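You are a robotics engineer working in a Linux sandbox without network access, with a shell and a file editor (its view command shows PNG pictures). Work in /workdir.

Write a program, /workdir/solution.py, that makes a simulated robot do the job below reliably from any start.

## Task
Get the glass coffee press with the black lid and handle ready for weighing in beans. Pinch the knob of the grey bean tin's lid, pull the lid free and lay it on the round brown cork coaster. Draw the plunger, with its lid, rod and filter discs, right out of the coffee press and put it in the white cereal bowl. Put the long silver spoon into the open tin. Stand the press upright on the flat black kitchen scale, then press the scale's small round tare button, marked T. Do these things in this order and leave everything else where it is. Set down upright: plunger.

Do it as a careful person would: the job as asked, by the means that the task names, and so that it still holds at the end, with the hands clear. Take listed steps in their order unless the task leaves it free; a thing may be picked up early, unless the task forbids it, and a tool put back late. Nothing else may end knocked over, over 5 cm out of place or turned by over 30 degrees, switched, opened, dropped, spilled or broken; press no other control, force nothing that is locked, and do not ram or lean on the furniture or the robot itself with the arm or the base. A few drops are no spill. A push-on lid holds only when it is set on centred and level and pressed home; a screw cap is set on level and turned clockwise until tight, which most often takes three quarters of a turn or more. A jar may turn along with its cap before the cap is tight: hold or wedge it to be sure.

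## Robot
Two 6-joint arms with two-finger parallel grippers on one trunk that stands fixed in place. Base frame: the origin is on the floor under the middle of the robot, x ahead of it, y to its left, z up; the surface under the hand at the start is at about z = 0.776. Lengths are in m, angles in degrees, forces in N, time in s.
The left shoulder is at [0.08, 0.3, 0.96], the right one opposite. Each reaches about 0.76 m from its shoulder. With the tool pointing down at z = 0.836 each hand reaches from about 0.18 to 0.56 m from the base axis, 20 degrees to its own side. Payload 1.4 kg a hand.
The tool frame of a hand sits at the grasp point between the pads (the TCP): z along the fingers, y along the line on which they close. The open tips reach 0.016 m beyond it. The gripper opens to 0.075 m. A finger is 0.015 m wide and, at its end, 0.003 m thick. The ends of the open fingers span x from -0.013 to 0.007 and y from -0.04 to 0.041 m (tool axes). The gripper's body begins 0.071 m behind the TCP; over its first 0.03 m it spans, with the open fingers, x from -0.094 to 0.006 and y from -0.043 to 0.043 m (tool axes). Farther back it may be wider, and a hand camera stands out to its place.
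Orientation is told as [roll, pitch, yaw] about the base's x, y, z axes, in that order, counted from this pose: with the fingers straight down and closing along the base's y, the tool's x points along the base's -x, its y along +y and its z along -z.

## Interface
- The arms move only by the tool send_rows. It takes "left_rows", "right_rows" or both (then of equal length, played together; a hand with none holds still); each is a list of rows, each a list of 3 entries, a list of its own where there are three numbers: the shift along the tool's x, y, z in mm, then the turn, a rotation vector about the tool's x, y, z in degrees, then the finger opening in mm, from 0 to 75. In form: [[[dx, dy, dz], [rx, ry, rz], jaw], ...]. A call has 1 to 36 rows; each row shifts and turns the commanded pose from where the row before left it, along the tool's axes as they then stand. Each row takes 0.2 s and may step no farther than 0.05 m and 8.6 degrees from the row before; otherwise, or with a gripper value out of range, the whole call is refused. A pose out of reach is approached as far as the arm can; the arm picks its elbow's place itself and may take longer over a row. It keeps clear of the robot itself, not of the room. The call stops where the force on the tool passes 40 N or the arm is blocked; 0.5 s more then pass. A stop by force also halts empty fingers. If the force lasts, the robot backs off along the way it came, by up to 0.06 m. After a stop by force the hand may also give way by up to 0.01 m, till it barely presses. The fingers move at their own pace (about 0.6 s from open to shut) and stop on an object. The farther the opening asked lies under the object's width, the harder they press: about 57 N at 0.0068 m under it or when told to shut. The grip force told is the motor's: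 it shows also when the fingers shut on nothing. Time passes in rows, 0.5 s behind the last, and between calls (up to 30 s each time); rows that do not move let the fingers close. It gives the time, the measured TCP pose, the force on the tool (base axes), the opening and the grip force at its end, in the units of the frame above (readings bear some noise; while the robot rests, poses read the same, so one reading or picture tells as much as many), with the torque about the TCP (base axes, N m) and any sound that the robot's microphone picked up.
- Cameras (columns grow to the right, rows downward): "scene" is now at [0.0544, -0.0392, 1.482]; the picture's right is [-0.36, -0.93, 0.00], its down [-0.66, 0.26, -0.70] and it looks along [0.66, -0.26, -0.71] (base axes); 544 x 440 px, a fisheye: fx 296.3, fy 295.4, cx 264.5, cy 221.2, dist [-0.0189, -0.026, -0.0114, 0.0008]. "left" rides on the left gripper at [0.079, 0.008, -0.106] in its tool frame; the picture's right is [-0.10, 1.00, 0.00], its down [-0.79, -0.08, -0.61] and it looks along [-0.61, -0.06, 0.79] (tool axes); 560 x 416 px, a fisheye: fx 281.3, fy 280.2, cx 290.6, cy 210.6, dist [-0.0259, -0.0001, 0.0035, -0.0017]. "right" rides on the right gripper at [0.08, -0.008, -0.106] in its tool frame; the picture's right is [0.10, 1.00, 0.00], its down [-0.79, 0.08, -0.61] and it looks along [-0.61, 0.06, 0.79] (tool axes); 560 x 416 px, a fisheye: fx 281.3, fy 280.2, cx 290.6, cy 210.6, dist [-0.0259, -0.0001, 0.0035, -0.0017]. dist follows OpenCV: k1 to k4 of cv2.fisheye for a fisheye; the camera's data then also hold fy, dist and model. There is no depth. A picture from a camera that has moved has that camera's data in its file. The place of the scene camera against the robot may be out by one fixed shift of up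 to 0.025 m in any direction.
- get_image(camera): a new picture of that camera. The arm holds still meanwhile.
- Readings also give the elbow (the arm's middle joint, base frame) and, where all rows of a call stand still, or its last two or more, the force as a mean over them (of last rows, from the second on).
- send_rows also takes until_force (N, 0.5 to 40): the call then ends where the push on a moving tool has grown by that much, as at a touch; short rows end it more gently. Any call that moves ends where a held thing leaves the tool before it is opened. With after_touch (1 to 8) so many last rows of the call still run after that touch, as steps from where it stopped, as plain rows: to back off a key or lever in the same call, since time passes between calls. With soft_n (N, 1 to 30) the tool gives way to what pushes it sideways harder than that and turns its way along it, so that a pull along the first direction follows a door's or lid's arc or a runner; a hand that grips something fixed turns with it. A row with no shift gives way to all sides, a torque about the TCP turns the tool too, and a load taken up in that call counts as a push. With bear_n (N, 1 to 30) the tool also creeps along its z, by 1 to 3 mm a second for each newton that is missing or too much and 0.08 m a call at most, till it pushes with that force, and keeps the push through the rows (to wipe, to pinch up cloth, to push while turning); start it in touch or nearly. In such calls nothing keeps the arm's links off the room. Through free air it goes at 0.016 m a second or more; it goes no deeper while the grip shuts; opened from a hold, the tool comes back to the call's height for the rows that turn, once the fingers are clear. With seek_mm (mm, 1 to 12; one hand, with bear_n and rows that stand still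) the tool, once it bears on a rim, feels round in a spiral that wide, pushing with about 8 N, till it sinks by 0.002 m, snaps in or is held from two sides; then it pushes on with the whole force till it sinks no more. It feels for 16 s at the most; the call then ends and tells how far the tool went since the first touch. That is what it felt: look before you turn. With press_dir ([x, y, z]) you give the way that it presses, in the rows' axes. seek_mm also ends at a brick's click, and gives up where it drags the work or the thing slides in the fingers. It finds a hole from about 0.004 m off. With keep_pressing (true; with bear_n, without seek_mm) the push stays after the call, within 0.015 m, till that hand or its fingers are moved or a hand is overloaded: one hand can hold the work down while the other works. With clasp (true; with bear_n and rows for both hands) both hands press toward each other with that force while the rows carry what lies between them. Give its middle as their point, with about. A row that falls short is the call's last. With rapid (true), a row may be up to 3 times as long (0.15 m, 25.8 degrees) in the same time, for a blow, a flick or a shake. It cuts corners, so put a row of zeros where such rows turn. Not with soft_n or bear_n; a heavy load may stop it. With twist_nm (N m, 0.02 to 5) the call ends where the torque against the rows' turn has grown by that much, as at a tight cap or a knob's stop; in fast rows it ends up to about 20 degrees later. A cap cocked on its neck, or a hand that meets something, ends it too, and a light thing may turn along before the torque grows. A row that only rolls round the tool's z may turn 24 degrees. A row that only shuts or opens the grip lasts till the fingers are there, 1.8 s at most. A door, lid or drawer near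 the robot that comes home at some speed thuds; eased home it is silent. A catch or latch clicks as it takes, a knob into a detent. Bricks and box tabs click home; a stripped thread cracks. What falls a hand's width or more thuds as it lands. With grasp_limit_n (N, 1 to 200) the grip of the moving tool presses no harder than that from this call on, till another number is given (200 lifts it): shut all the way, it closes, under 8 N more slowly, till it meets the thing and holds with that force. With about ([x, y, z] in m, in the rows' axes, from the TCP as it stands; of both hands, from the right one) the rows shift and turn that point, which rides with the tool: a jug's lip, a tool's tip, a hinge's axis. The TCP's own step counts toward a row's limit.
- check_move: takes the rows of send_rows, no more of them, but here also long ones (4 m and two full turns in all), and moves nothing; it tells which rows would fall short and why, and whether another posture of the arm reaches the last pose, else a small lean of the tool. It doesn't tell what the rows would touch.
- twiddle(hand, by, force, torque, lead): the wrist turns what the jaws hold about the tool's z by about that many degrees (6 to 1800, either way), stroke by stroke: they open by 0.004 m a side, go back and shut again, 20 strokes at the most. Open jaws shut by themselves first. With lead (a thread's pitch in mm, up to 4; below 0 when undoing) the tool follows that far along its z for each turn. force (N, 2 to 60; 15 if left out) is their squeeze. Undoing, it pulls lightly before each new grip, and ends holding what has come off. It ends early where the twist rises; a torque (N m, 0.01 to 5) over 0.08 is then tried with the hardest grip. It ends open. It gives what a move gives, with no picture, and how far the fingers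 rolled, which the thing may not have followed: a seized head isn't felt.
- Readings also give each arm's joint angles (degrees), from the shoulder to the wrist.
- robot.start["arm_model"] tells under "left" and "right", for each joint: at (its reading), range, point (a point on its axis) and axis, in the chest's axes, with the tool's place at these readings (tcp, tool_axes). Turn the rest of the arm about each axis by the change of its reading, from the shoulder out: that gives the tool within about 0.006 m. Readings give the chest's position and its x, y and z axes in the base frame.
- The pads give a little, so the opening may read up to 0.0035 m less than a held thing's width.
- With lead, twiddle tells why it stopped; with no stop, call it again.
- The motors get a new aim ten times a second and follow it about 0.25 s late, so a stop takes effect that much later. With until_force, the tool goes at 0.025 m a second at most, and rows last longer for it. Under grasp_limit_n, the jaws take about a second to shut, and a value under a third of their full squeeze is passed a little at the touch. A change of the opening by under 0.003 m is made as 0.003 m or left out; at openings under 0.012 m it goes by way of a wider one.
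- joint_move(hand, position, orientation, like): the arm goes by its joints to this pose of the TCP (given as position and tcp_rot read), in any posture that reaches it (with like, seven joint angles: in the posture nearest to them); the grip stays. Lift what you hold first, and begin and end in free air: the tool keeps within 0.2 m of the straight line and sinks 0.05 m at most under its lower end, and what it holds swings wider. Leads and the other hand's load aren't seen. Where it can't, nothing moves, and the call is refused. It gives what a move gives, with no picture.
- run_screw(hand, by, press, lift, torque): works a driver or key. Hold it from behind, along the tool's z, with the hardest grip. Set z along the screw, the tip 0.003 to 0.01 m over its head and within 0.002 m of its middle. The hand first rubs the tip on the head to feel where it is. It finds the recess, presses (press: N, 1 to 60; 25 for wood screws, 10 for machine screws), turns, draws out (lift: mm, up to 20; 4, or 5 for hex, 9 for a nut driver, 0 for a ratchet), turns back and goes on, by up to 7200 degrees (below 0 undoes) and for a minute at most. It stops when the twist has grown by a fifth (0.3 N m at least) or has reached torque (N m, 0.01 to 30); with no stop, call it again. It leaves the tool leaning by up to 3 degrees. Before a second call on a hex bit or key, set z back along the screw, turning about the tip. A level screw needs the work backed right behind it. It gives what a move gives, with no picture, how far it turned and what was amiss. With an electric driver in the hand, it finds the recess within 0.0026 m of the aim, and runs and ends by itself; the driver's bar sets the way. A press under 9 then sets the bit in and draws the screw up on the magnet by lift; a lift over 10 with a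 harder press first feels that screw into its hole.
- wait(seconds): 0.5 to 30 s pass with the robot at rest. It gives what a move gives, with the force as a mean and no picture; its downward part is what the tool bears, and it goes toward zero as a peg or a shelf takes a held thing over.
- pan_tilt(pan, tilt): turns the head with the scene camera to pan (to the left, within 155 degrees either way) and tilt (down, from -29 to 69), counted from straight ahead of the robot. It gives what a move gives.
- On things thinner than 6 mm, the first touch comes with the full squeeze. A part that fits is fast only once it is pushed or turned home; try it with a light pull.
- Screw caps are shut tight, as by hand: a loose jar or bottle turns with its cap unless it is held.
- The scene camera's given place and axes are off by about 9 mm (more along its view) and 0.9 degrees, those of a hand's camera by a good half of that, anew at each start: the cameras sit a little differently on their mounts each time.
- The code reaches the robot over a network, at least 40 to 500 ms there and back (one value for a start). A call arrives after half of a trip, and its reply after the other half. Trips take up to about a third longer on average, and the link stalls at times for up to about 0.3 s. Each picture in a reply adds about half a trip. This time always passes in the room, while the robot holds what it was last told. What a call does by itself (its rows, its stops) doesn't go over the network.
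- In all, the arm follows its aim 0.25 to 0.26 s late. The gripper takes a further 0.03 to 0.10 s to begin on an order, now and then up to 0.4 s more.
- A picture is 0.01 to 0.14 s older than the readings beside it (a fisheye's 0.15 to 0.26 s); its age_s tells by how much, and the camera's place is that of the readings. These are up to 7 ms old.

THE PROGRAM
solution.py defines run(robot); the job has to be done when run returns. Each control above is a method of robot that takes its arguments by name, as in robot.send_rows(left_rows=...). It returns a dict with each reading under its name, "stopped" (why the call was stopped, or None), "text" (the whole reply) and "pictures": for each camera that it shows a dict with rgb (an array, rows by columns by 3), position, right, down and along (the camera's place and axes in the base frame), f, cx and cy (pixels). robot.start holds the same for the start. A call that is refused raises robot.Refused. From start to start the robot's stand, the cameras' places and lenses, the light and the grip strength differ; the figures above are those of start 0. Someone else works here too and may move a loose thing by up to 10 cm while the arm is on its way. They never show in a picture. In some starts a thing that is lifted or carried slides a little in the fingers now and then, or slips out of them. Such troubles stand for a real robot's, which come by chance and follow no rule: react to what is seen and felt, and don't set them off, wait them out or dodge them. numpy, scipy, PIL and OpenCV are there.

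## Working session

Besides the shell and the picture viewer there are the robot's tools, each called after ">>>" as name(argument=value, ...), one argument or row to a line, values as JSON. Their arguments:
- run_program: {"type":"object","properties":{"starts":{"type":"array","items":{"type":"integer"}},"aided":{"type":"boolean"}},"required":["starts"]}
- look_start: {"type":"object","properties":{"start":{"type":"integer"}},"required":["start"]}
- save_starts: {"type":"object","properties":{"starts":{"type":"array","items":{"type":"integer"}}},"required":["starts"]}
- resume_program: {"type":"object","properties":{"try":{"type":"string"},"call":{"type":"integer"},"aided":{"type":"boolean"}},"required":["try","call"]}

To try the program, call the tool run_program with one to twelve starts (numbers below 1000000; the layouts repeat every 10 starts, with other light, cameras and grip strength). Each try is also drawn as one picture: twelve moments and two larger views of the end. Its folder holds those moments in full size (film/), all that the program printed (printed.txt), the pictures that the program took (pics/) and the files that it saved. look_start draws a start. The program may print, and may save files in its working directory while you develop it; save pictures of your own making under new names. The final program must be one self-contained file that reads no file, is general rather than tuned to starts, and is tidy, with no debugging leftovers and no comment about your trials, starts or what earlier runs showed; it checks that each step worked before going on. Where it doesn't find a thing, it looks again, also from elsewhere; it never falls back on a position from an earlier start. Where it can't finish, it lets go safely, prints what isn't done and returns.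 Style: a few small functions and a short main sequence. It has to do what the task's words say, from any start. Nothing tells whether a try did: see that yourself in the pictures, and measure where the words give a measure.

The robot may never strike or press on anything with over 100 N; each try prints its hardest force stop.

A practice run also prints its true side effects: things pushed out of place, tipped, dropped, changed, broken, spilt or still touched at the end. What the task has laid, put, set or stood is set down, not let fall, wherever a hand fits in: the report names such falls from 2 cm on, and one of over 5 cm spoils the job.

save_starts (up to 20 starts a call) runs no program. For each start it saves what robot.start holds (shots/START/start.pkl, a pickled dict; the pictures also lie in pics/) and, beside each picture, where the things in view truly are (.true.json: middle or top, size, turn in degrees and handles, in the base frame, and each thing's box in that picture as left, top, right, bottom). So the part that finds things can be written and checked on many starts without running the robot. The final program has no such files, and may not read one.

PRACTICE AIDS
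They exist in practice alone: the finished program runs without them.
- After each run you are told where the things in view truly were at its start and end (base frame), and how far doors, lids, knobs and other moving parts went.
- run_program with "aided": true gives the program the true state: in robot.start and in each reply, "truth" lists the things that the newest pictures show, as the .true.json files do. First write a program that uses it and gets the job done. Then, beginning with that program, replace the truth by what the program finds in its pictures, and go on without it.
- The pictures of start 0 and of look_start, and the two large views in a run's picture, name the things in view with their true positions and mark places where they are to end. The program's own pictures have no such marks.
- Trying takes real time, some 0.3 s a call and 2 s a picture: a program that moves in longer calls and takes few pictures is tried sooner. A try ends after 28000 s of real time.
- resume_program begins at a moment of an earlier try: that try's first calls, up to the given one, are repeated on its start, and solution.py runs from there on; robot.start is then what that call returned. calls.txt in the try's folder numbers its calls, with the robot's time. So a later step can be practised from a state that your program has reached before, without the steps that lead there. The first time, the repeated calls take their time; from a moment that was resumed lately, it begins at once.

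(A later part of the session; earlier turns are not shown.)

```bash
cd /workdir && wc -l src/*.py dev/debug.py && cat src/p1_geometry.py src/p2_vision.py
```

```text
  183 src/p1_geometry.py
  329 src/p2_vision.py
  183 src/p3_search.py
  118 src/p4_plan.py
  136 src/p5_rig.py
  308 src/p6_job.py
   69 dev/debug.py
 1326 total
"""Gets a coffee press ready for weighing in beans.

Things are found by fitting their outlines to the pictures. The same fits calibrate the arms and the
cameras, so all poses below are true poses (4 x 4, base frame, metres) unless called readings.
"""
import copy
import itertools
import operator
from contextlib import suppress
from dataclasses import dataclass, replace

import cv2
import numpy as np
from scipy.spatial.transform import Rotation

SIDE = {"left": 1, "right": -1}
UP = np.array([0.0, 0.0, 1.0])
first = operator.itemgetter(0)


class Trouble(Exception):
    """A step did not go as planned."""


# ---------------------------------------------------------------- poses and arm geometry

UPPER_ARM, FOREARM, WRIST, ELBOW_CRANK = 0.264, 0.2522, 0.074, np.radians(13.76)
HAND = np.array([0.044, 0.0, 0.1664])
JOINT_MIN = np.radians([-148, -88, 24, -88, 2, -118])
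JOINT_MAX = np.radians([173, 118, 175, 88, 178, 118])


def shift(x=0.0, y=0.0, z=0.0):
    pose = np.eye(4)
    pose[:3, 3] = x, y, z
    return pose


def spin(axis, angle):
    """Turn about the x (0), y (1) or z (2) axis, in radians."""
    pose, i, j = np.eye(4), (axis + 1) % 3, (axis + 2) % 3
    pose[i, i] = pose[j, j] = np.cos(angle)
    pose[j, i] = np.sin(angle)
    pose[i, j] = -pose[j, i]
    return pose


def from_twist(twist):
    pose = shift(*twist[:3])
    pose[:3, :3] = cv2.Rodrigues(np.array(twist[3:], float))[0]
    return pose


def to_twist(pose):
    return np.r_[pose[:3, 3], Rotation.from_matrix(pose[:3, :3]).as_rotvec()]


def inverse(pose):
    return np.linalg.inv(pose)


def apply(pose, points):
    return np.asarray(points) @ pose[:3, :3].T + pose[:3, 3]


def unit(vectors):
    return vectors / (np.linalg.norm(vectors, axis=-1, keepdims=True) + 1e-12)


def gap(a, b):
    """Distance (m) and angle (degrees) between two poses."""
    cosine = (np.sum(a[:3, :3] * b[:3, :3]) - 1) / 2
    return np.linalg.norm(a[:3, 3] - b[:3, 3]), np.degrees(np.arccos(np.clip(cosine, -1, 1)))


def tilt_of(pose):
    return np.degrees(np.arccos(np.clip(pose[2, 2], -1, 1)))


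def pointing(heading, tilt, roll=0.0):
    """Tool orientation: fingers raised by tilt from straight down toward heading, then rolled (degrees)."""
    return spin(2, np.radians(heading)) @ spin(1, np.radians(180 - tilt)) @ spin(2, np.radians(roll))


def line(a, b, step=0.02, turn=6.0):
    """Poses along the straight way from a (left out) to b."""
    distance, angle = gap(a, b)
    count, twist = int(max(distance / step, angle / turn)) + 1, to_twist(inverse(a) @ b)
    return [a @ from_twist(twist * (i + 1) / count) for i in range(count)]


def shoulder(hand):
    return np.array([0.06, 0.3 * SIDE[hand], 0.96])


def bearing(hand, point):
    x, y = point[:2] - shoulder(hand)[:2]
    return np.degrees(np.arctan2(y, x))


def links(hand, q):
    """Frames of the shoulder, the elbow, the two wrist joints and the tool."""
    side = SIDE[hand]
    upper = shift(*shoulder(hand)) @ spin(2, -side * q[0]) @ shift(0.02) @ spin(1, q[1])
    fore = upper @ shift(z=UPPER_ARM) @ spin(1, q[2] - ELBOW_CRANK)
    pitch = fore @ shift(z=FOREARM) @ spin(1, q[3] + ELBOW_CRANK)
    yaw = pitch @ shift(z=WRIST) @ spin(0, -side * (q[4] - np.pi / 2))
    return upper, fore, pitch, yaw, yaw @ spin(2, -side * q[5]) @ shift(*HAND)


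def solve_joints(hand, pose):
    """Joint angles for a tool pose; the elbow comes out straight where it is out of reach."""
    side = SIDE[hand]
    wrist = apply(pose, -HAND) - shoulder(hand)
    heading = np.arctan2(wrist[1], wrist[0])
    axes = spin(2, -heading) @ pose
    yaw, pitch = np.arcsin(np.clip(axes[1, 2], -1, 1)), np.arctan2(axes[0, 2], axes[2, 2]) % (2 * np.pi)
    rest = spin(0, yaw) @ spin(1, -pitch) @ axes
    out, up = np.hypot(*wrist[:2]) - 0.02 - WRIST * np.sin(pitch), wrist[2] - WRIST * np.cos(pitch)
    span = np.hypot(out, up)
    bend = np.arccos(np.clip((span ** 2 - UPPER_ARM ** 2 - FOREARM ** 2) / (2 * UPPER_ARM * FOREARM), -1, 1))
    lean = np.arctan2(out, up) - np.arctan2(FOREARM * np.sin(bend), UPPER_ARM + FOREARM * np.cos(bend))
    return np.array([-side * heading, lean, bend + ELBOW_CRANK, pitch - lean - bend - ELBOW_CRANK,
                     np.pi / 2 + side * yaw, -side * np.arctan2(rest[1, 0], rest[0, 0])])


# ---------------------------------------------------------------- shapes: lists of (convex points, tone)

DARK, LIGHT, BROWN, GREY, UNSEEN = range(5)


def lathe(profile, x=0.0, y=0.0, widen=1.0):
    """Points of a round solid from (radius, height) pairs, all given in mm."""
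    angle = np.linspace(0, 2 * np.pi, 48, endpoint=False)
    rings = [np.c_[x + r * np.cos(angle), y + widen * r * np.sin(angle), np.full(48, z)] for r, z in profile]
    return np.vstack(rings) / 1000


def slab(width, depth, corner, heights, x=0.0, y=0.0):
    ring = [(corner, z) for z in heights]
    return np.vstack([lathe(ring, x + i * (width / 2 - corner), y + j * (depth / 2 - corner))
                      for i in (-1, 1) for j in (-1, 1)])


def tube(path, radius, width):
    angle = np.linspace(-1.4, 1.4, 7)
    balls = [lathe(zip(radius * np.cos(angle), z + radius * np.sin(angle)), x, 0, width / radius)[::3] for x, z in path]
    return [np.vstack(pair) for pair in zip(balls, balls[1:])]


def gripper(opening):
    tip = [(5.5, 0, 17.7), (5.5, 3.5, 17.7), (-10.3, 0, 10), (6, 0, -10.2), (6, 8.1, -10.2), (-48.7, 2.8, -30), (0, 0, -30)]
    root = [(6, 8.1, -10.2), (0, 0, -10.2), (6, 24, -48), (6, 24, -78), (6, 0, -78), (-48.7, 2.8, -30),
            (-94, 2.8, -52), (-94, 0, -78), (-94, 20, -78)]
    fingers = [(np.array(part) / 1000 + [0, opening / 2, 0]) * [1, side, 1] for side in (-1, 1) for part in (tip, root)]
    return [(part, DARK) for part in fingers + [slab(100, 96, 1, [-60, -150], x=-44)]]


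# The lid and the plunger have their origin in the knob, all other things in the middle of their foot.
SHAPES = {
    "coaster": [(lathe([(50, 0), (50, 6)]), BROWN)],
    "tin": [(lathe([(45.5, 0), (45.5, 90)]), GREY)],
    "lid": [(lathe([(6, -5), (10.6, -2), (10.6, 2.6), (8, 4.5)]), BROWN), (lathe([(5, -13), (5, -5)]), BROWN),
            (lathe([(48, -38.5), (48, -23.5), (42, -17.5), (5, -13)]), GREY)],
    "plunger": [(lathe([(5, -11), (14.3, -5.7), (15.3, 6), (10, 9.5)]), DARK),
                (lathe([(48.6, -42.3), (48.6, -31), (42, -27), (3, -25)]), DARK), (lathe([(43.5, -58), (43.5, -42)]), DARK),
                (lathe([(2, -180), (2, -120), (2, -58)]), UNSEEN), (lathe([(43, -193), (43, -180)]), UNSEEN)],
    "press": [(lathe([(46, 0), (49, 4), (49, 48.2)]), DARK), (lathe([(48.8, 127.2), (48.8, 148.7)]), DARK),
              *((part, DARK) for part in tube([(50, 141.4), (81, 141.4), (92, 136.4), (97, 125.4),
                                               (97, 58.7), (92, 47.7), (81, 42.7), (50, 42.7)], 6.8, 10.1)),
              (lathe([(47, 48), (47, 90), (47, 173)]), UNSEEN)],
    "bowl": [(lathe([(28.5, 0), (46.2, 12), (61.3, 28), (71.2, 48), (74.9, 66), (73.9, 68)]), LIGHT)],
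    "scale": [(slab(62.6, 25.7, 0.1, [18], y=-85), LIGHT), (slab(170, 220, 20.5, [2.4, 18]), DARK)],
    "spoon": [(lathe([(12, 0), (30, 12)], x=64, widen=0.65), GREY), (slab(128, 12, 5, [0, 16], x=-30), GREY)],
}
FOOT = {"lid": 0.039, "plunger": 0.193}
BUTTON = np.array([0.055, -0.086, 0.020])
FINGERTIP = np.array([0.003, 0.0, 0.0165])


def spoon_handle(along):
    """Points on the middle line of the spoon's handle, which rises toward the bowl."""
    return np.c_[along, 0 * along, np.interp(along, [-0.075, 0.018], [0.0015, 0.0165])]

# ---------------------------------------------------------------- pictures and outlines

def sample(image, pixels):
    return cv2.remap(image, pixels.astype(np.float32), None, cv2.INTER_LINEAR, borderMode=cv2.BORDER_REPLICATE)


def blur(image, width):
    return cv2.GaussianBlur(image, (0, 0), width)


def read_pose(readings, hand):
    pose = shift(*readings[hand + "_position"])
    pose[:3, :3] = Rotation.from_euler("xyz", readings[hand + "_tcp_rot"], degrees=True).as_matrix()
    return pose @ pointing(0, 0)


class View:
    """A fisheye picture with the readings that go with it."""

    def __init__(self, camera, picture, readings):
        self.camera = camera
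        self.focal, self.centre = np.array([picture["f"], picture["fy"]]), np.array([picture["cx"], picture["cy"]])
        self.bend = np.r_[np.array(picture["dist"])[::-1], 1.0]
        self.opening = {hand: readings[hand + "_width"] for hand in SIDE}
        self.mount = shift(*picture["position"])
        self.mount[:3, :3] = Rotation.from_matrix(np.c_[picture["right"], picture["down"], picture["along"]]).as_matrix()
        if camera in SIDE:
            self.mount = inverse(read_pose(readings, camera)) @ self.mount
        rgb = np.asarray(picture["rgb"], np.float32)
        red, green, blue = np.moveaxis(np.log(blur(rgb, 0.7) + 25), 2, 0)
        self.maps = np.dstack([(red + green + blue) / 3, red - blue, (red + blue) / 2 - green])
        offset = (np.dstack(np.indices(red.shape)[::-1]) - self.centre) / self.focal
        self.lit = cv2.erode((np.linalg.norm(offset, axis=2) < 1.02).astype(np.float32), np.ones((5, 5)), borderValue=0)

    def project(self, points):
        """Pixels of points given in the camera's axes."""
        radius = np.hypot(points[..., 0], points[..., 1]) + 1e-12
        angle = np.arctan2(radius, points[..., 2])
        bent = angle * np.polyval(self.bend, np.minimum(angle, 1.2) ** 2)
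        return points[..., :2] * (bent / radius)[..., None] * self.focal + self.centre

    def paint(self, mask, points):
        """Clears the mask where a convex solid (camera's axes) covers the picture."""
        points = points[points[:, 2] > 0.005]
        if len(points) > 2:
            hull = points[cv2.convexHull((points[:, :2] / points[:, 2:]).astype(np.float32), returnPoints=False)[:, 0]]
            rim = np.linspace(hull, np.roll(hull, -1, 0), 6, endpoint=False, axis=1).reshape(-1, 3)
            cv2.fillPoly(mask, [np.round(self.project(rim)).astype(np.int32)], 0)


def outline(shape, eye, count):
    """Points on a shape's outline as seen from eye, with their outward directions and tones."""
    shape = [part for part in shape if part[1] != UNSEEN]
    ahead = unit(np.mean([points.mean(0) for points, _ in shape], 0) - eye)
    across = unit(np.cross(ahead, np.eye(3)[np.argmin(abs(ahead))]))
    axes = np.c_[across, np.cross(ahead, across)]

    def flat(points):
        return (points - eye) @ axes / np.maximum((points - eye) @ ahead, 1e-3)[:, None]

    def outside(spots, hull):
        corners = flat(hull)
        sides, offsets = np.roll(corners, -1, 0) - corners, spots[:, None] - corners
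        return (sides[:, 0] * offsets[..., 1] - sides[:, 1] * offsets[..., 0]).min(1) < 0

    hulls = [p[cv2.convexHull((flat(p) * 1000).astype(np.float32), returnPoints=False)[:, 0]] for p, _ in shape]
    marks = [np.r_[0, np.cumsum(np.linalg.norm(unit(np.roll(h, -1, 0) - eye) - unit(h - eye), axis=1))] for h in hulls]
    step, found = sum(mark[-1] for mark in marks) / count, []
    for i, (hull, mark) in enumerate(zip(hulls, marks)):
        along = np.arange(step / 2, mark[-1], step)
        k = np.searchsorted(mark, along) - 1
        side = (np.roll(hull, -1, 0) - hull)[k]
        points = hull[k] + side * ((along - mark[k]) / (mark[k + 1] - mark[k]))[:, None]
        outward = unit(np.cross(side, points - eye))
        keep, spots = np.ones(len(points), bool), flat(points + outward * 0.001)
        for j, other in enumerate(hulls):
            if j < i or (j > i and shape[j][1] == shape[i][1]):
                keep &= outside(spots, other)
        found.append((points[keep], outward[keep], np.full(keep.sum(), shape[i][1])))
    return [np.concatenate(column) for column in zip(*found)]


def contrast(step, tone):
    """How clearly a step (inside less outside) looks like the edge of that tone; 1 is plain to see."""
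    if tone == GREY:
        return np.hypot(step[..., 0] / 0.05, step[..., 2] / 0.02)
    return step[..., 1] / 0.06 if tone == BROWN else step[..., 0] / (0.06 if tone == LIGHT else -0.08)


def find_edges(view, clear, points, outward, tones, reach):
    """The likeliest edge within reach (px) across each outline point: pixel, normal, weight and whether in view."""
    pixels = view.project(points)
    normals = unit(view.project(points + outward * 1e-4) - pixels)
    offsets = np.arange(-reach - 1.5, reach + 1.6, 0.5)
    spots = pixels[:, None] + normals[:, None] * offsets[:, None]
    values, usable = sample(view.maps, spots), sample(clear, spots) > 0.99
    steps, strength = values[:, :-4] - values[:, 4:], np.zeros((len(points), len(offsets) - 4))
    for tone in set(tones):
        strength[tones == tone] = np.maximum(contrast(steps[tones == tone], tone), 0)
    before, here, after = strength[:, :-2], strength[:, 1:-1], strength[:, 2:]
    peaks = here * (here >= before) * (here > after) * usable[:, :-6] * usable[:, 6:]
    best = np.arange(len(points)), np.argmax(np.tanh(peaks / 1.5) * np.exp(-(offsets[3:-3] / reach) ** 2), 1)
    nudge = (after[best] - before[best]) / np.maximum(2 * here[best] - before[best] - after[best], 1e-6)
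    offset = offsets[3:-3][best[1]] + 0.25 * np.clip(nudge, -1, 1)
    seen = usable[:, len(offsets) // 2 - 3] & usable[:, len(offsets) // 2 + 3]
    return pixels + normals * offset[:, None], normals, np.tanh(peaks[best]) ** 2 * seen, seen


# ---------------------------------------------------------------- what is known of the robot and the counter

def spread(shifts, turns):
    """Standard deviations of a twist, from mm and degrees."""
    return np.r_[np.broadcast_to(shifts, 3) / 1000, np.radians(np.broadcast_to(turns, 3))]


def arm_balls(hand, q):
    """Balls (x, y, z, radius) that cover an arm with its camera, up to the fingers."""
    upper, fore, pitch, yaw, tool = links(hand, q)
    parts = [(upper, [(0, 0, z) for z in (0, 0.07, 0.14, 0.2, 0.264)], 0.052),
             (fore, [(-0.05, 0, 0.03), (-0.04, 0, 0.09), (-0.025, 0, 0.15), (-0.012, 0, 0.2)], 0.045),
             (pitch, [(0, 0, 0), (-0.065, 0, WRIST), (0, 0, WRIST)], 0.042), (yaw, [(0, 0, 0.04)], 0.036),
             (tool, [(-0.02, 0, -0.1), (-0.068, 0, -0.1)], 0.044), (tool, [(0.088, 0, -0.122), (0.05, 0, -0.125)], 0.02)]
    return np.vstack([np.c_[apply(frame, points), np.full(len(points), radius)] for frame, points, radius in parts])


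class World:
    """One Gaussian estimate of the counter's height, the robot's errors and the things' poses."""

    SLACK = spread(2.0, 0.4)

    def __init__(self, readings):
        self.slots, self.mean, self.cov = {}, np.zeros(0), np.zeros((0, 0))
        self.holder, self.base = {}, {}
        self.first = {hand: solve_joints(hand, read_pose(readings, hand)) for hand in SIDE}
        self.joints, self.last_seen = dict(self.first), dict(self.first)
        self.reset("counter", [0.012])
        self.mean[self.slots["counter"]] = 0.775
        self.reset("scene mount", spread([6, 6, 12], 0.7))
        self.reset("scene base", [0.01] * 3)
        for hand in SIDE:
            self.reset(hand + " mount", spread([2.5, 2.5, 6], 0.35))
            self.reset(hand + " base", [0.004] * 3)
            self.reset(hand + " joints", np.radians([0.5, 0.8, 1.5, 3, 2.5, 3.5]))
            self.reset(hand + " slack", self.SLACK)

    def reset(self, name, deviations):
        if name not in self.slots:
            self.slots[name] = np.arange(len(deviations)) + len(self.mean)
            self.mean, self.cov = np.pad(self.mean, (0, len(deviations))), np.pad(self.cov, (0, len(deviations)))
        self.fade(name, 0.0, np.asarray(deviations))

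    def fade(self, name, kept, deviations):
        slot = self.slots[name]
        self.mean[slot] *= kept
        self.cov[slot] *= kept
        self.cov[:, slot] *= kept
        self.loosen(name, deviations * np.sqrt(1 - kept ** 2))

    def loosen(self, name, deviations):
        self.cov[self.slots[name], self.slots[name]] += deviations ** 2

    def put(self, name, holder, seat, deviations):
        """Notes a thing's pose on what carries it: a hand, another thing or the counter."""
        self.holder[name], self.base[name] = holder, seat
        self.reset(name, deviations)

    def supposing(self, *placement):
        trial = copy.deepcopy(self)
        trial.put(*placement)
        return trial

    def forget(self, name):
        self.holder.pop(name, None)

    def known(self, name):
        return name in (*SIDE, "counter") or (name in self.holder and self.known(self.holder[name]))

    def riders(self, name):
        return [other for other, holder in self.holder.items() if holder == name]

    @property
    def things(self):
        return [name for name in self.holder if self.known(name)]

    @property
    def counter(self):
        return self.mean[self.slots["counter"][0]]

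    def drift(self, hand, state):
        """Shift of the whole arm; the joints' errors leave the fingertips in place in the first posture."""
        q = self.first[hand]
        moved = links(hand, q + state[self.slots[hand + " joints"]])[-1] - links(hand, q)[-1]
        return state[self.slots[hand + " base"]] - moved[:3, 3]

    def seat(self, name, state=None):
        return self.base[name] @ from_twist((self.mean if state is None else state)[self.slots[name]])

    def pose(self, name, state=None):
        """Pose of the base, the counter, a hand's tool or a thing."""
        state = self.mean if state is None else state
        if name in SIDE:
            tool = links(name, self.joints[name] + state[self.slots[name + " joints"]])[-1]
            return shift(*self.drift(name, state)) @ tool @ from_twist(state[self.slots[name + " slack"]])
        if name in SHAPES:
            return self.pose(self.holder[name], state) @ self.seat(name, state)
        return shift(z=state[self.slots[name][0]]) if name == "counter" else shift()

    def joints_for(self, hand, pose):
        """The joint readings at which the tool truly has this pose."""
        pose = shift(*-self.drift(hand, self.mean)) @ pose @ from_twist(-self.mean[self.slots[hand + " slack"]])
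        return solve_joints(hand, pose) - self.mean[self.slots[hand + " joints"]]

    def in_camera(self, view, names, state):
        stand = self.pose(view.camera, state) if view.camera in SIDE else shift(*state[self.slots["scene base"]])
        camera = inverse(stand @ view.mount @ from_twist(state[self.slots[view.camera + " mount"]]))
        return [camera @ self.pose(name, state) for name in names]

    def clear_mask(self, view, name=None, spared=()):
        """Where neither the robot nor another thing hides this thing's outline (without one: the counter)."""
        mask = view.lit.copy()
        if name in SIDE:
            return mask
        names = ["base", *SIDE, *self.things]
        poses = dict(zip(names, self.in_camera(view, names, self.mean)))
        ball = lathe([(700, -700), (1000, 0), (700, 700)])[::4]
        for hand in SIDE:
            for points, _ in gripper(view.opening[hand]):
                view.paint(mask, apply(poses[hand], points))
            if hand != view.camera:
                for *centre, radius in arm_balls(hand, self.joints[hand]):
                    view.paint(mask, apply(poses["base"], centre) + ball * radius)
        for other in set(self.things) - {name, *spared}:
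            in_front = name in (None, self.holder[other]) or (
                other != self.holder[name] and np.linalg.norm(poses[other][:3, 3]) < np.linalg.norm(poses[name][:3, 3]))
            for points, tone in SHAPES[other]:
                if (in_front and tone != UNSEEN) or (tone == DARK and name in ("press", "plunger", "scale")):
                    view.paint(mask, apply(poses[other], points))
        return cv2.erode(mask, np.ones((5, 5)))

    def contour(self, view, name, pose):
        eye = inverse(pose)[:3, 3]
        if name not in SIDE:
            return outline(SHAPES[name], eye, 70 + 25 * len(SHAPES[name]))
        points, outward, tones = outline(gripper(view.opening[name])[:4], eye, 300)
        near_tip = (points[:, 2] > -0.042) & (points[:, 0] > -0.048)
        return points[near_tip], outward[near_tip], tones[near_tip]

    def slopes(self, view, names):
        """How each thing's pose in the camera changes with the state."""
        slopes = np.zeros((len(names), 6, len(self.mean)))
        back = [inverse(pose) for pose in self.in_camera(view, names, self.mean)]
        owners = {view.camera, "counter", *names, *(self.holder.get(name) for name in names)}
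        for i in np.concatenate([slot for name, slot in self.slots.items() if name.split()[0] in owners]):
            state = self.mean.copy()
            state[i] += 1e-5
            for k, pose in enumerate(self.in_camera(view, names, state)):
                slopes[k, :, i] = (pose @ back[k])[[0, 1, 2, 2, 0, 1], [3, 3, 3, 1, 2, 0]] / 1e-5
        return slopes

    def align(self, view, masks, slopes, state, reaches):
        """Pulls the outlines onto the edges. Gives the state, its covariance and for each thing
        its matched points, its points in view and the matched share of its weakest tone."""
        names = list(masks)
        contours = [self.contour(view, name, pose) for name, pose in zip(names, self.in_camera(view, names, state))]
        for reach in reaches:
            info, pull, scores = np.zeros_like(self.cov), np.zeros(len(state)), {}
            for name, pose, (points, outward, tones) in zip(names, self.in_camera(view, names, state), contours):
                points = apply(pose, points)
                edges, normals, weights, seen = find_edges(view, masks[name], points, outward @ pose[:3, :3].T, tones, reach)
                misses = ((view.project(points[:, None] + 1e-5 * np.eye(4, 3)) - edges[:, None]) * normals[:, None]).sum(2)
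                miss, gradient = misses[:, 3], (misses[:, :3] - misses[:, 3:]) / 1e-5
                rows = np.c_[gradient, np.cross(points, gradient)] @ slopes[name]
                hits = weights * np.exp(-(miss / 1.5) ** 2)
                weakest = min((hits[tones == tone].sum() + 2) / (seen[tones == tone].sum() + 2) for tone in set(tones))
                scores[name] = hits.sum(), seen.sum(), weakest
                weights = weights / (1 + (miss / (0.6 * reach)) ** 2) ** 2 / (0.6 * reach) ** 2
                info += rows.T @ (rows * weights[:, None])
                pull += rows.T @ (weights * (rows @ (state - self.mean) - miss))
            cov = np.linalg.solve(np.eye(len(state)) + self.cov @ info, self.cov)
            state = self.mean + cov @ pull
        return state, (cov + cov.T) / 2, scores

    def fit(self, view, names):
        """The best alignment of these things from several guesses, as many as the doubt about them calls for."""
        masks = {name: self.clear_mask(view, name) for name in names}
        slopes = dict(zip(names, self.slopes(view, names)))
        doubt = 0.0
        for name, pose in zip(names, self.in_camera(view, names, self.mean)):
            sway = slopes[name][:3] + np.cross(slopes[name][3:].T, pose[:3, 3]).T
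            doubt = max(doubt, np.sqrt(np.trace(sway @ self.cov @ sway.T)) / np.linalg.norm(pose[:3, 3]) * view.focal[0])
        guesses = np.random.default_rng(0).multivariate_normal(self.mean, self.cov, int(min(doubt, 20)), check_valid="ignore")
        reaches = [reach for reach in (20, 14, 14, 10, 10, 7, 7, 5, 4, 3) if reach <= max(1.5 * doubt, 7)]
        tries = [self.align(view, masks, slopes, guess, reaches) for guess in (self.mean, *guesses)]
        firmness = np.linalg.pinv(self.cov, rcond=1e-12, hermitian=True)

        def merit(result):
            change = result[0] - self.mean
            return sum(score[0] for score in result[2].values()) - 0.5 * change @ firmness @ change

        return self.align(view, masks, slopes, max(tries, key=merit)[0], (4, 3, 3))

    def observe(self, view, names):
        """Takes in those of the named things that match the picture, and tells which these are."""
        while names:
            state, cov, scores = self.fit(view, names)
            good = [name for name, (hits, seen, weakest) in scores.items() if hits > max(12, 0.45 * seen) and weakest > 0.3]
            if good == names:
                self.mean, self.cov = state, cov
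                break
            names = good
        return names

    def in_view(self, view):
        """Things of which enough of the outline should show in the picture."""
        names = [name for name in self.things if name != "spoon"]
        shown = []
        for name, pose in zip(names, self.in_camera(view, names, self.mean)):
            if pose[2, 3] > 0:
                pixels = view.project(apply(pose, self.contour(view, name, pose)[0]))
                if sample(self.clear_mask(view, name), pixels[None]).mean() > 0.25:
                    shown.append(name)
        return shown

    def age(self, hand):
        """The arm's small errors change with its posture."""
        self.fade(hand + " slack", np.exp(-np.linalg.norm(self.joints[hand] - self.last_seen[hand]) - 0.03), self.SLACK)
        self.last_seen[hand] = self.joints[hand]
```

```bash
cd /workdir && cat src/p3_search.py src/p4_plan.py
```

```text
# ---------------------------------------------------------------- searching the counter

def square(half, step):
    """Level offsets on a grid."""
    ticks = np.arange(-half, half + step / 2, step)
    return np.array(list(itertools.product(ticks, ticks, [0.0])))


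class Search:
    """Scores many poses of one thing in one picture by its outline, as a start for the fit."""

    pivot = np.zeros(3)

    def __init__(self, world, view, name):
        self.view, self.camera = view, world.in_camera(view, ["base"], world.mean)[0]
        clear = world.clear_mask(view, name if world.known(name) else None, world.riders(name))
        self.image = np.where(clear[..., None] > 0, view.maps, np.nan)
        self.shape = [(apply(world.seat(rider), points), tone) for rider in world.riders(name) if rider != "spoon"
                      for points, tone in SHAPES[rider]] + SHAPES[name]

    def probe(self, pose, offsets, points):
        """The picture's values at the thing's points (columns), for each offset of its pose (rows)."""
        points = apply(self.camera @ pose, points) + (offsets @ self.camera[:3, :3].T)[:, None]
        return sample(self.image, self.view.project(points.astype(np.float32)))

    def score(self, pose, offsets, rough):
        count = 40 + 10 * len(self.shape)
        points, outward, tones = outline(self.shape, inverse(self.camera @ pose)[:3, 3], count)
        outward = outward * (0.007 if rough else 0.004)
        inside, outside = self.probe(pose, offsets, points - outward), self.probe(pose, offsets, points + outward)
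        steps, clutter, scores = inside - outside, outside - np.roll(outside, 1, 1), []
        for tone in set(tones):
            edge, noise = (np.tanh(contrast(values[:, tones == tone], tone) / 3) for values in (steps, clutter))
            scores.append(np.nan_to_num(edge - 0.5 * abs(noise)).mean(1))
        return np.mean(scores, 0) * min(2 * len(points) / count, 1)

    def best(self, poses, offsets, rough, count):
        """The best (score, pose) pairs among these poses at these offsets, each at a place of its own."""
        scores = np.array([self.score(pose, offsets, rough) for pose in poses])
        places, found = np.array(poses)[:, None, :3, 3] + offsets, []
        for _ in range(count):
            i, k = np.unravel_index(np.argmax(scores), scores.shape)
            found.append((scores[i, k], shift(*offsets[k]) @ poses[i]))
            scores[np.linalg.norm(places - places[i, k], axis=2) < 0.04] = -1
        return found

    def polish(self, pose, turns, half=0.012):
        pivot = shift(*apply(pose, self.pivot))
        poses = [pivot @ spin(2, turn) @ inverse(pivot) @ pose for turn in np.radians(turns)]
        return self.best(poses, square(half, 0.003), False, 1)[0]

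    def everywhere(self, stance, rough_turns, fine_turns):
        """Likely (score, pose) pairs within the arms' reach, the best first."""
        tiles = [tile for tile in square(1.0, 0.2) + stance[2, 3] * UP
                 if min(np.linalg.norm(tile - shoulder(hand)) for hand in SIDE) < 0.95
                 and unit(apply(self.camera, tile))[2] > 0.5]
        poses = [shift(*tile[:2]) @ spin(2, turn) @ stance for tile in tiles for turn in np.radians(rough_turns)]
        found = [self.polish(pose, fine_turns) for _, pose in self.best(poses, square(0.095, 0.01), True, 8)]
        return sorted(found, key=first, reverse=True)


def strip(begin, end, *sides):
    """Points along the spoon and to its sides, given in mm."""
    return np.vstack([spoon_handle(np.linspace(begin, end, 9) / 1000) + [0, y / 1000, 0] for y in sides])


class SpoonSearch(Search):
    """The mirroring spoon has no steady outline: it shows as fine detail and glints on the plain counter."""

    pivot = np.array([0.064, 0, 0])
    blob = [lathe([(8, 8), (17, 10)], x=64)[::4]], [lathe([(42, 0), (54, 0)], x=64)[::3]]
    whole = ([strip(36, 92, -8, -4, 0, 4, 8), strip(-30, 25, -3, 0, 3), strip(-92, -35, -4, 0, 4),
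              strip(46, 82, 11, 16), strip(46, 82, -11, -16)],
             [strip(104, 130, -8, 0, 8), strip(40, 90, -40, -33, 33, 40), strip(-30, 24, -20, -15, 15, 20),
              strip(-100, -35, -20, -14, 14, 20), strip(-135, -104, -3, 3)])

    def __init__(self, world, view):
        super().__init__(world, view, "spoon")
        light = view.maps[..., 0]
        clear = cv2.erode(np.isfinite(self.image[..., 0]).astype(np.uint8), np.ones((7, 7))) > 0
        detail = blur(abs(blur(light, 0.8) - blur(light, 2)), 1.3)
        detail = np.tanh((detail / max(3.5 * np.median(detail[clear]), 0.01)) ** 2)
        glints = cv2.morphologyEx(light, cv2.MORPH_TOPHAT, np.ones((15, 15)))
        self.image = np.where(clear[..., None], np.dstack([detail, glints, light]), np.nan)

    def match(self, pose, offsets, pattern, hidden):
        """How well the strips on the spoon are filled with detail, and those around it are free of it."""
        filled, free = ([self.probe(pose, offsets, points)[..., 0] for points in strips] for strips in pattern)
        shares = [np.nan_to_num(values, nan=hidden).mean(1) for values in filled + [1 - values for values in free]]
        return (np.mean(shares, 0) + np.min(shares, 0)) / 2

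    def score(self, pose, offsets, rough):
        filled, free = pattern = self.blob if rough else self.whole
        glints = [np.nan_to_num(self.probe(pose, offsets, points)[..., 1]).max(1) for points in filled[:3]]
        uneven = np.ma.masked_invalid(self.probe(pose, offsets, np.vstack(free))[..., 2]).std(1).filled(1)
        return self.match(pose, offsets, pattern, 0.55) * (0.6 + np.minimum(glints, 0.4).mean(0)) - uneven

    def sideways(self, pose):
        """The best (score, pose) close beside a pose, where parts of the spoon may be out of the picture."""
        offsets = np.outer(np.linspace(-0.012, 0.012, 17), pose[:3, 1])
        turned = {turn: pose @ spin(2, np.radians(turn)) for turn in range(-8, 9)}
        return max(((score - abs(turn) / 200, shift(*offset) @ pose) for turn, pose in turned.items()
                    for score, offset in zip(self.match(pose, offsets, self.whole, 0.8), offsets)), key=first)


SEATED, DROPPED = spread(1.0, 0.3), spread(5.0, 4.0)
NESTS = {"lid": ("tin", shift(z=0.115)), "plunger": ("press", shift(z=0.215))}
PLACES = {"lid": ("coaster", shift(z=0.006 + FOOT["lid"])), "plunger": ("bowl", shift(z=0.0145 + FOOT["plunger"])),
          "press": ("scale", shift(0, 0.018, 0.018))}
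TURNS = {"press": (range(0, 360, 45), range(0, 360, 8)), "scale": (range(0, 360, 12), range(-8, 9, 2)),
         "spoon": ([0], range(0, 360, 3))}


def sliding(name, distance):
    """Doubt about a thing that may have slid by some mm on what it stands on."""
    return spread([distance, distance, 0.05], [0.01, 0.01, distance / 2 if name in TURNS else 0.01])


def guesses(world, view, name):
    """Where a lost thing may be: (score, pose, what carries it, doubt), on other things first."""
    rough_turns, fine_turns = TURNS.get(name, ([0], [0]))
    for holder, seat in (perches[name] for perches in (PLACES, NESTS) if name in perches):
        if world.known(holder):
            trial = world.supposing(name, holder, seat, DROPPED)
            yield *Search(trial, view, name).polish(trial.pose(name), fine_turns, 0.03), holder, DROPPED
    if name != "plunger":
        found = Search(world, view, name).everywhere(shift(z=world.counter + FOOT.get(name, 0)), rough_turns, fine_turns)
        marks, radius = ([name], 0.25) if world.known(name) else (world.things, 0.45)
        near = [pair for pair in found if min((gap(pair[1], world.pose(mark))[0] for mark in marks), default=0) < radius]
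        for score, pose in near[:2]:
            yield score, pose, "counter", sliding(name, 15)


def locate(world, view, name):
    """Looks for a thing everywhere in the picture, and tells whether it is found."""
    names, trials = [name, *(set(world.riders(name)) - {"spoon"})], []
    for score, pose, holder, doubt in guesses(world, view, name):
        if score > (0.27 if holder == "counter" else 0.12):
            trial = world.supposing(name, holder, inverse(world.pose(holder)) @ pose, doubt)
            hits, seen, _ = trial.fit(view, names)[2][name]
            trials.append((hits / (seen + 2), trial))
    share, trial = max(trials, key=first, default=(0, None))
    found = share > 0.52 and name in trial.observe(view, names)
    if found:
        vars(world).update(vars(trial))
    return found


def note_spoon(world, score, pose):
    """Takes a sighting of the lying spoon if it is good enough, and tells whether it is."""
    if score > 0.6:
        world.put("spoon", "counter", shift(z=-world.counter) @ pose, sliding("spoon", 3))
    return score > 0.6


def sight_spoon(world, view):
    """The likeliest (score, pose) of the lying spoon; far from the tin it is less likely."""
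    found = SpoonSearch(world, view).everywhere(shift(z=world.counter), *TURNS["spoon"])
    return max(((score - 0.4 * max(gap(pose, world.pose("tin"))[0] - 0.3, 0), pose) for score, pose in found), key=first)


def patch(world, view, name, xs, ys, height):
    """The light on a level grid on a thing."""
    points = np.dstack([*np.meshgrid(xs, ys), np.full((len(ys), len(xs)), height)])
    return sample(view.maps, view.project(apply(world.in_camera(view, [name], world.mean)[0], points)))[..., 0]


def spoon_in_tin(world, view):
    """Whether the spoon shows as a light streak across the tin's dark mouth."""
    ticks = np.linspace(-0.04, 0.04, 41)
    streaks = cv2.morphologyEx(patch(world, view, "tin", ticks, ticks, 0.09), cv2.MORPH_TOPHAT, np.ones((11, 11)))
    needed = 0.3 if world.holder.get("spoon") == "tin" else 0.6
    return np.percentile(streaks[np.hypot(*np.meshgrid(ticks, ticks)) < 0.032], 97) > needed


def shows_zero(world, view):
    """Whether the scale's display holds a short reading, which leaves both of its ends blank."""
    ticks = np.linspace(-0.027, 0.027, 55)
    light = patch(world, view, "scale", ticks, np.linspace(-0.093, -0.077, 17), 0.018)
    ink = np.ptp(light, axis=0)
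    return ink[abs(ticks) > 0.02].mean() < 0.4 * ink[abs(ticks) < 0.016].mean()


# ---------------------------------------------------------------- planning

STANDOFF = 0.045
DECK = [[0.06, y, 0.1, 0, 0.88] for y in np.linspace(-0.33, 0.33, 13)]
ARM_BASES = [[*shoulder(hand)[:2], 0.065, 0, 1.0] for hand in SIDE]


def cylinder(points):
    """The upright cylinder (x, y, radius, bottom, top) around some points."""
    low, high = points.min(0), points.max(0)
    middle = (low + high)[:2] / 2
    return [*middle, np.linalg.norm(points[:, :2] - middle, axis=1).max(), low[2], high[2]]


class Space:
    """Where one arm can go with what it holds, past the robot, the counter and all things but the spared ones."""

    def __init__(self, world, hand, opening, spared=()):
        self.world, self.hand = world, hand
        self.offsets, self.drift = world.mean[world.slots[hand + " joints"]], world.drift(hand, world.mean)
        cylinders = [[0, 0, 9, 0, world.counter], *DECK, *ARM_BASES]
        carried = [(a + b) / 2 for points, _ in gripper(opening / 1000)[:4]
                   for a, b in itertools.combinations_with_replacement(points, 2)]
        for name in set(world.things) - set(spared):
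            if world.holder[name] == hand:
                carried += [apply(world.seat(name), points[::4]) for points, _ in SHAPES[name]]
            else:
                cylinders += [cylinder(apply(world.pose(name), points)) for points, _ in SHAPES[name]]
        self.cylinders, self.points = np.array(cylinders), np.vstack(carried)

    def clearance(self, q):
        points = np.pad(apply(links(self.hand, q + self.offsets)[-1], self.points), ((0, 0), (0, 1)))
        balls = np.vstack([arm_balls(self.hand, q + self.offsets)[3:] + [0, 0, 0, 0.006], points])
        centres = balls[:, None, :3] + self.drift
        beside = np.linalg.norm(centres[..., :2] - self.cylinders[:, :2], axis=2) - self.cylinders[:, 2]
        beyond = np.maximum(self.cylinders[:, 3] - centres[..., 2], centres[..., 2] - self.cylinders[:, 4])
        distances = np.where(np.minimum(beside, beyond) > 0, np.hypot(beside, beyond), np.maximum(beside, beyond))
        return (distances - balls[:, 3:]).min()

    def cost(self, poses, give=0.0):
        """How awkward the worst of these tool poses is; infinite if one can't be taken, but for some give (m)."""
        worst = 0.0
        for pose in poses:
            q = solve_joints(self.hand, shift(*-self.drift) @ pose) - self.offsets
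            room = np.minimum(q - JOINT_MIN, JOINT_MAX - q).min()
            if room < -8 * give or (clearance := self.clearance(q)) < -give:
                return np.inf
            twisted = 0.6 * np.cos(q[4]) ** 2 + 0.1 * q[5] ** 2
            worst = max(worst, 3 * np.exp(-room / 0.15) + np.exp(-clearance / 0.01) + twisted)
        return worst

    def route(self, start, goal):
        """The shortest joint path that keeps clear, by way of raised postures if need be."""
        def detours(q):
            pose = links(self.hand, q)[-1]
            raised = [solve_joints(self.hand, shift(z=height) @ pose) for height in (0.04, 0.08, 0.14, 0.22)]
            leaning = [q - np.radians([0, angle, 0, 0, 0, 0]) for angle in (8, 16, 30)]
            return [q, *np.clip(raised + leaning, JOINT_MIN, JOINT_MAX)]

        def steps(path):
            for a, b in zip(path, path[1:]):
                yield from np.linspace(a, b, int(np.ceil(abs(b - a).max() / 0.05)) + 1)[1:]

        paths = sorted(([start, a, b, goal] for a in detours(start) for b in detours(goal)),
                       key=lambda path: np.linalg.norm(np.diff(path, axis=0), axis=1).sum())
        at_ends = min(self.clearance(start), self.clearance(goal)) - 0.002
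        for needed, path in itertools.product((0.025, 0.008), paths):
            if all(self.clearance(q) > min(needed, at_ends) for q in steps(path)):
                return path[1:]
        raise Trouble(f"there is no free way for the {self.hand} arm")


@dataclass
class Chore:
    """Moving one thing to its place."""
    thing: str
    place: str
    grips: list      # (cost, the tool's pose on the thing)
    seats: list      # (cost, the thing's pose on its place)
    opening: int     # mm, before and after the grip
    widths: tuple    # least and most opening (m) of a good grip
    rise: float      # lift that frees the thing
    hover: float     # height from which it is lowered
    weight: float    # N
    leeway: float    # how far from a seat it may end


def backed(pose, distance=STANDOFF):
    return pose @ shift(z=-distance)


def best_seat(space, chore, grip, give=0.0):
    """The easiest way to set the thing down with this grip: (cost, seat)."""
    place, options = space.world.pose(chore.place), []
    for cost, seat in chore.seats:
        tool = place @ seat @ grip
        options.append((cost + space.cost([tool, shift(z=chore.hover) @ tool, backed(tool)], give), seat))
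    return min(options, key=first)


def best_grip(world, chore, missed):
    """The hand and grip that suit both picking up and setting down, unlike those that have missed."""
    options, least, best, thing = [], np.inf, None, world.pose(chore.thing)
    for hand in SIDE:
        here = Space(world, hand, 1000 * chore.widths[0], [chore.thing, world.holder[chore.thing]])
        there = Space(world, hand, 1000 * chore.widths[0], [chore.thing])
        for cost, grip in chore.grips:
            cost += sum(0.5 for other, old in missed if other == hand and gap(old, grip)[1] < 15)
            cost += here.cost([thing @ grip, backed(thing @ grip), shift(z=chore.rise) @ thing @ grip])
            options.append((cost, there, grip))
    for cost, there, grip in sorted(options, key=first):
        if cost < least - 0.3 and (total := cost + best_seat(there, chore, grip)[0]) < least:
            least, best = total, (there.hand, grip)
    if best is None:
        raise Trouble(f"no arm reaches both the {chore.thing} and the {chore.place}")
    return best
```

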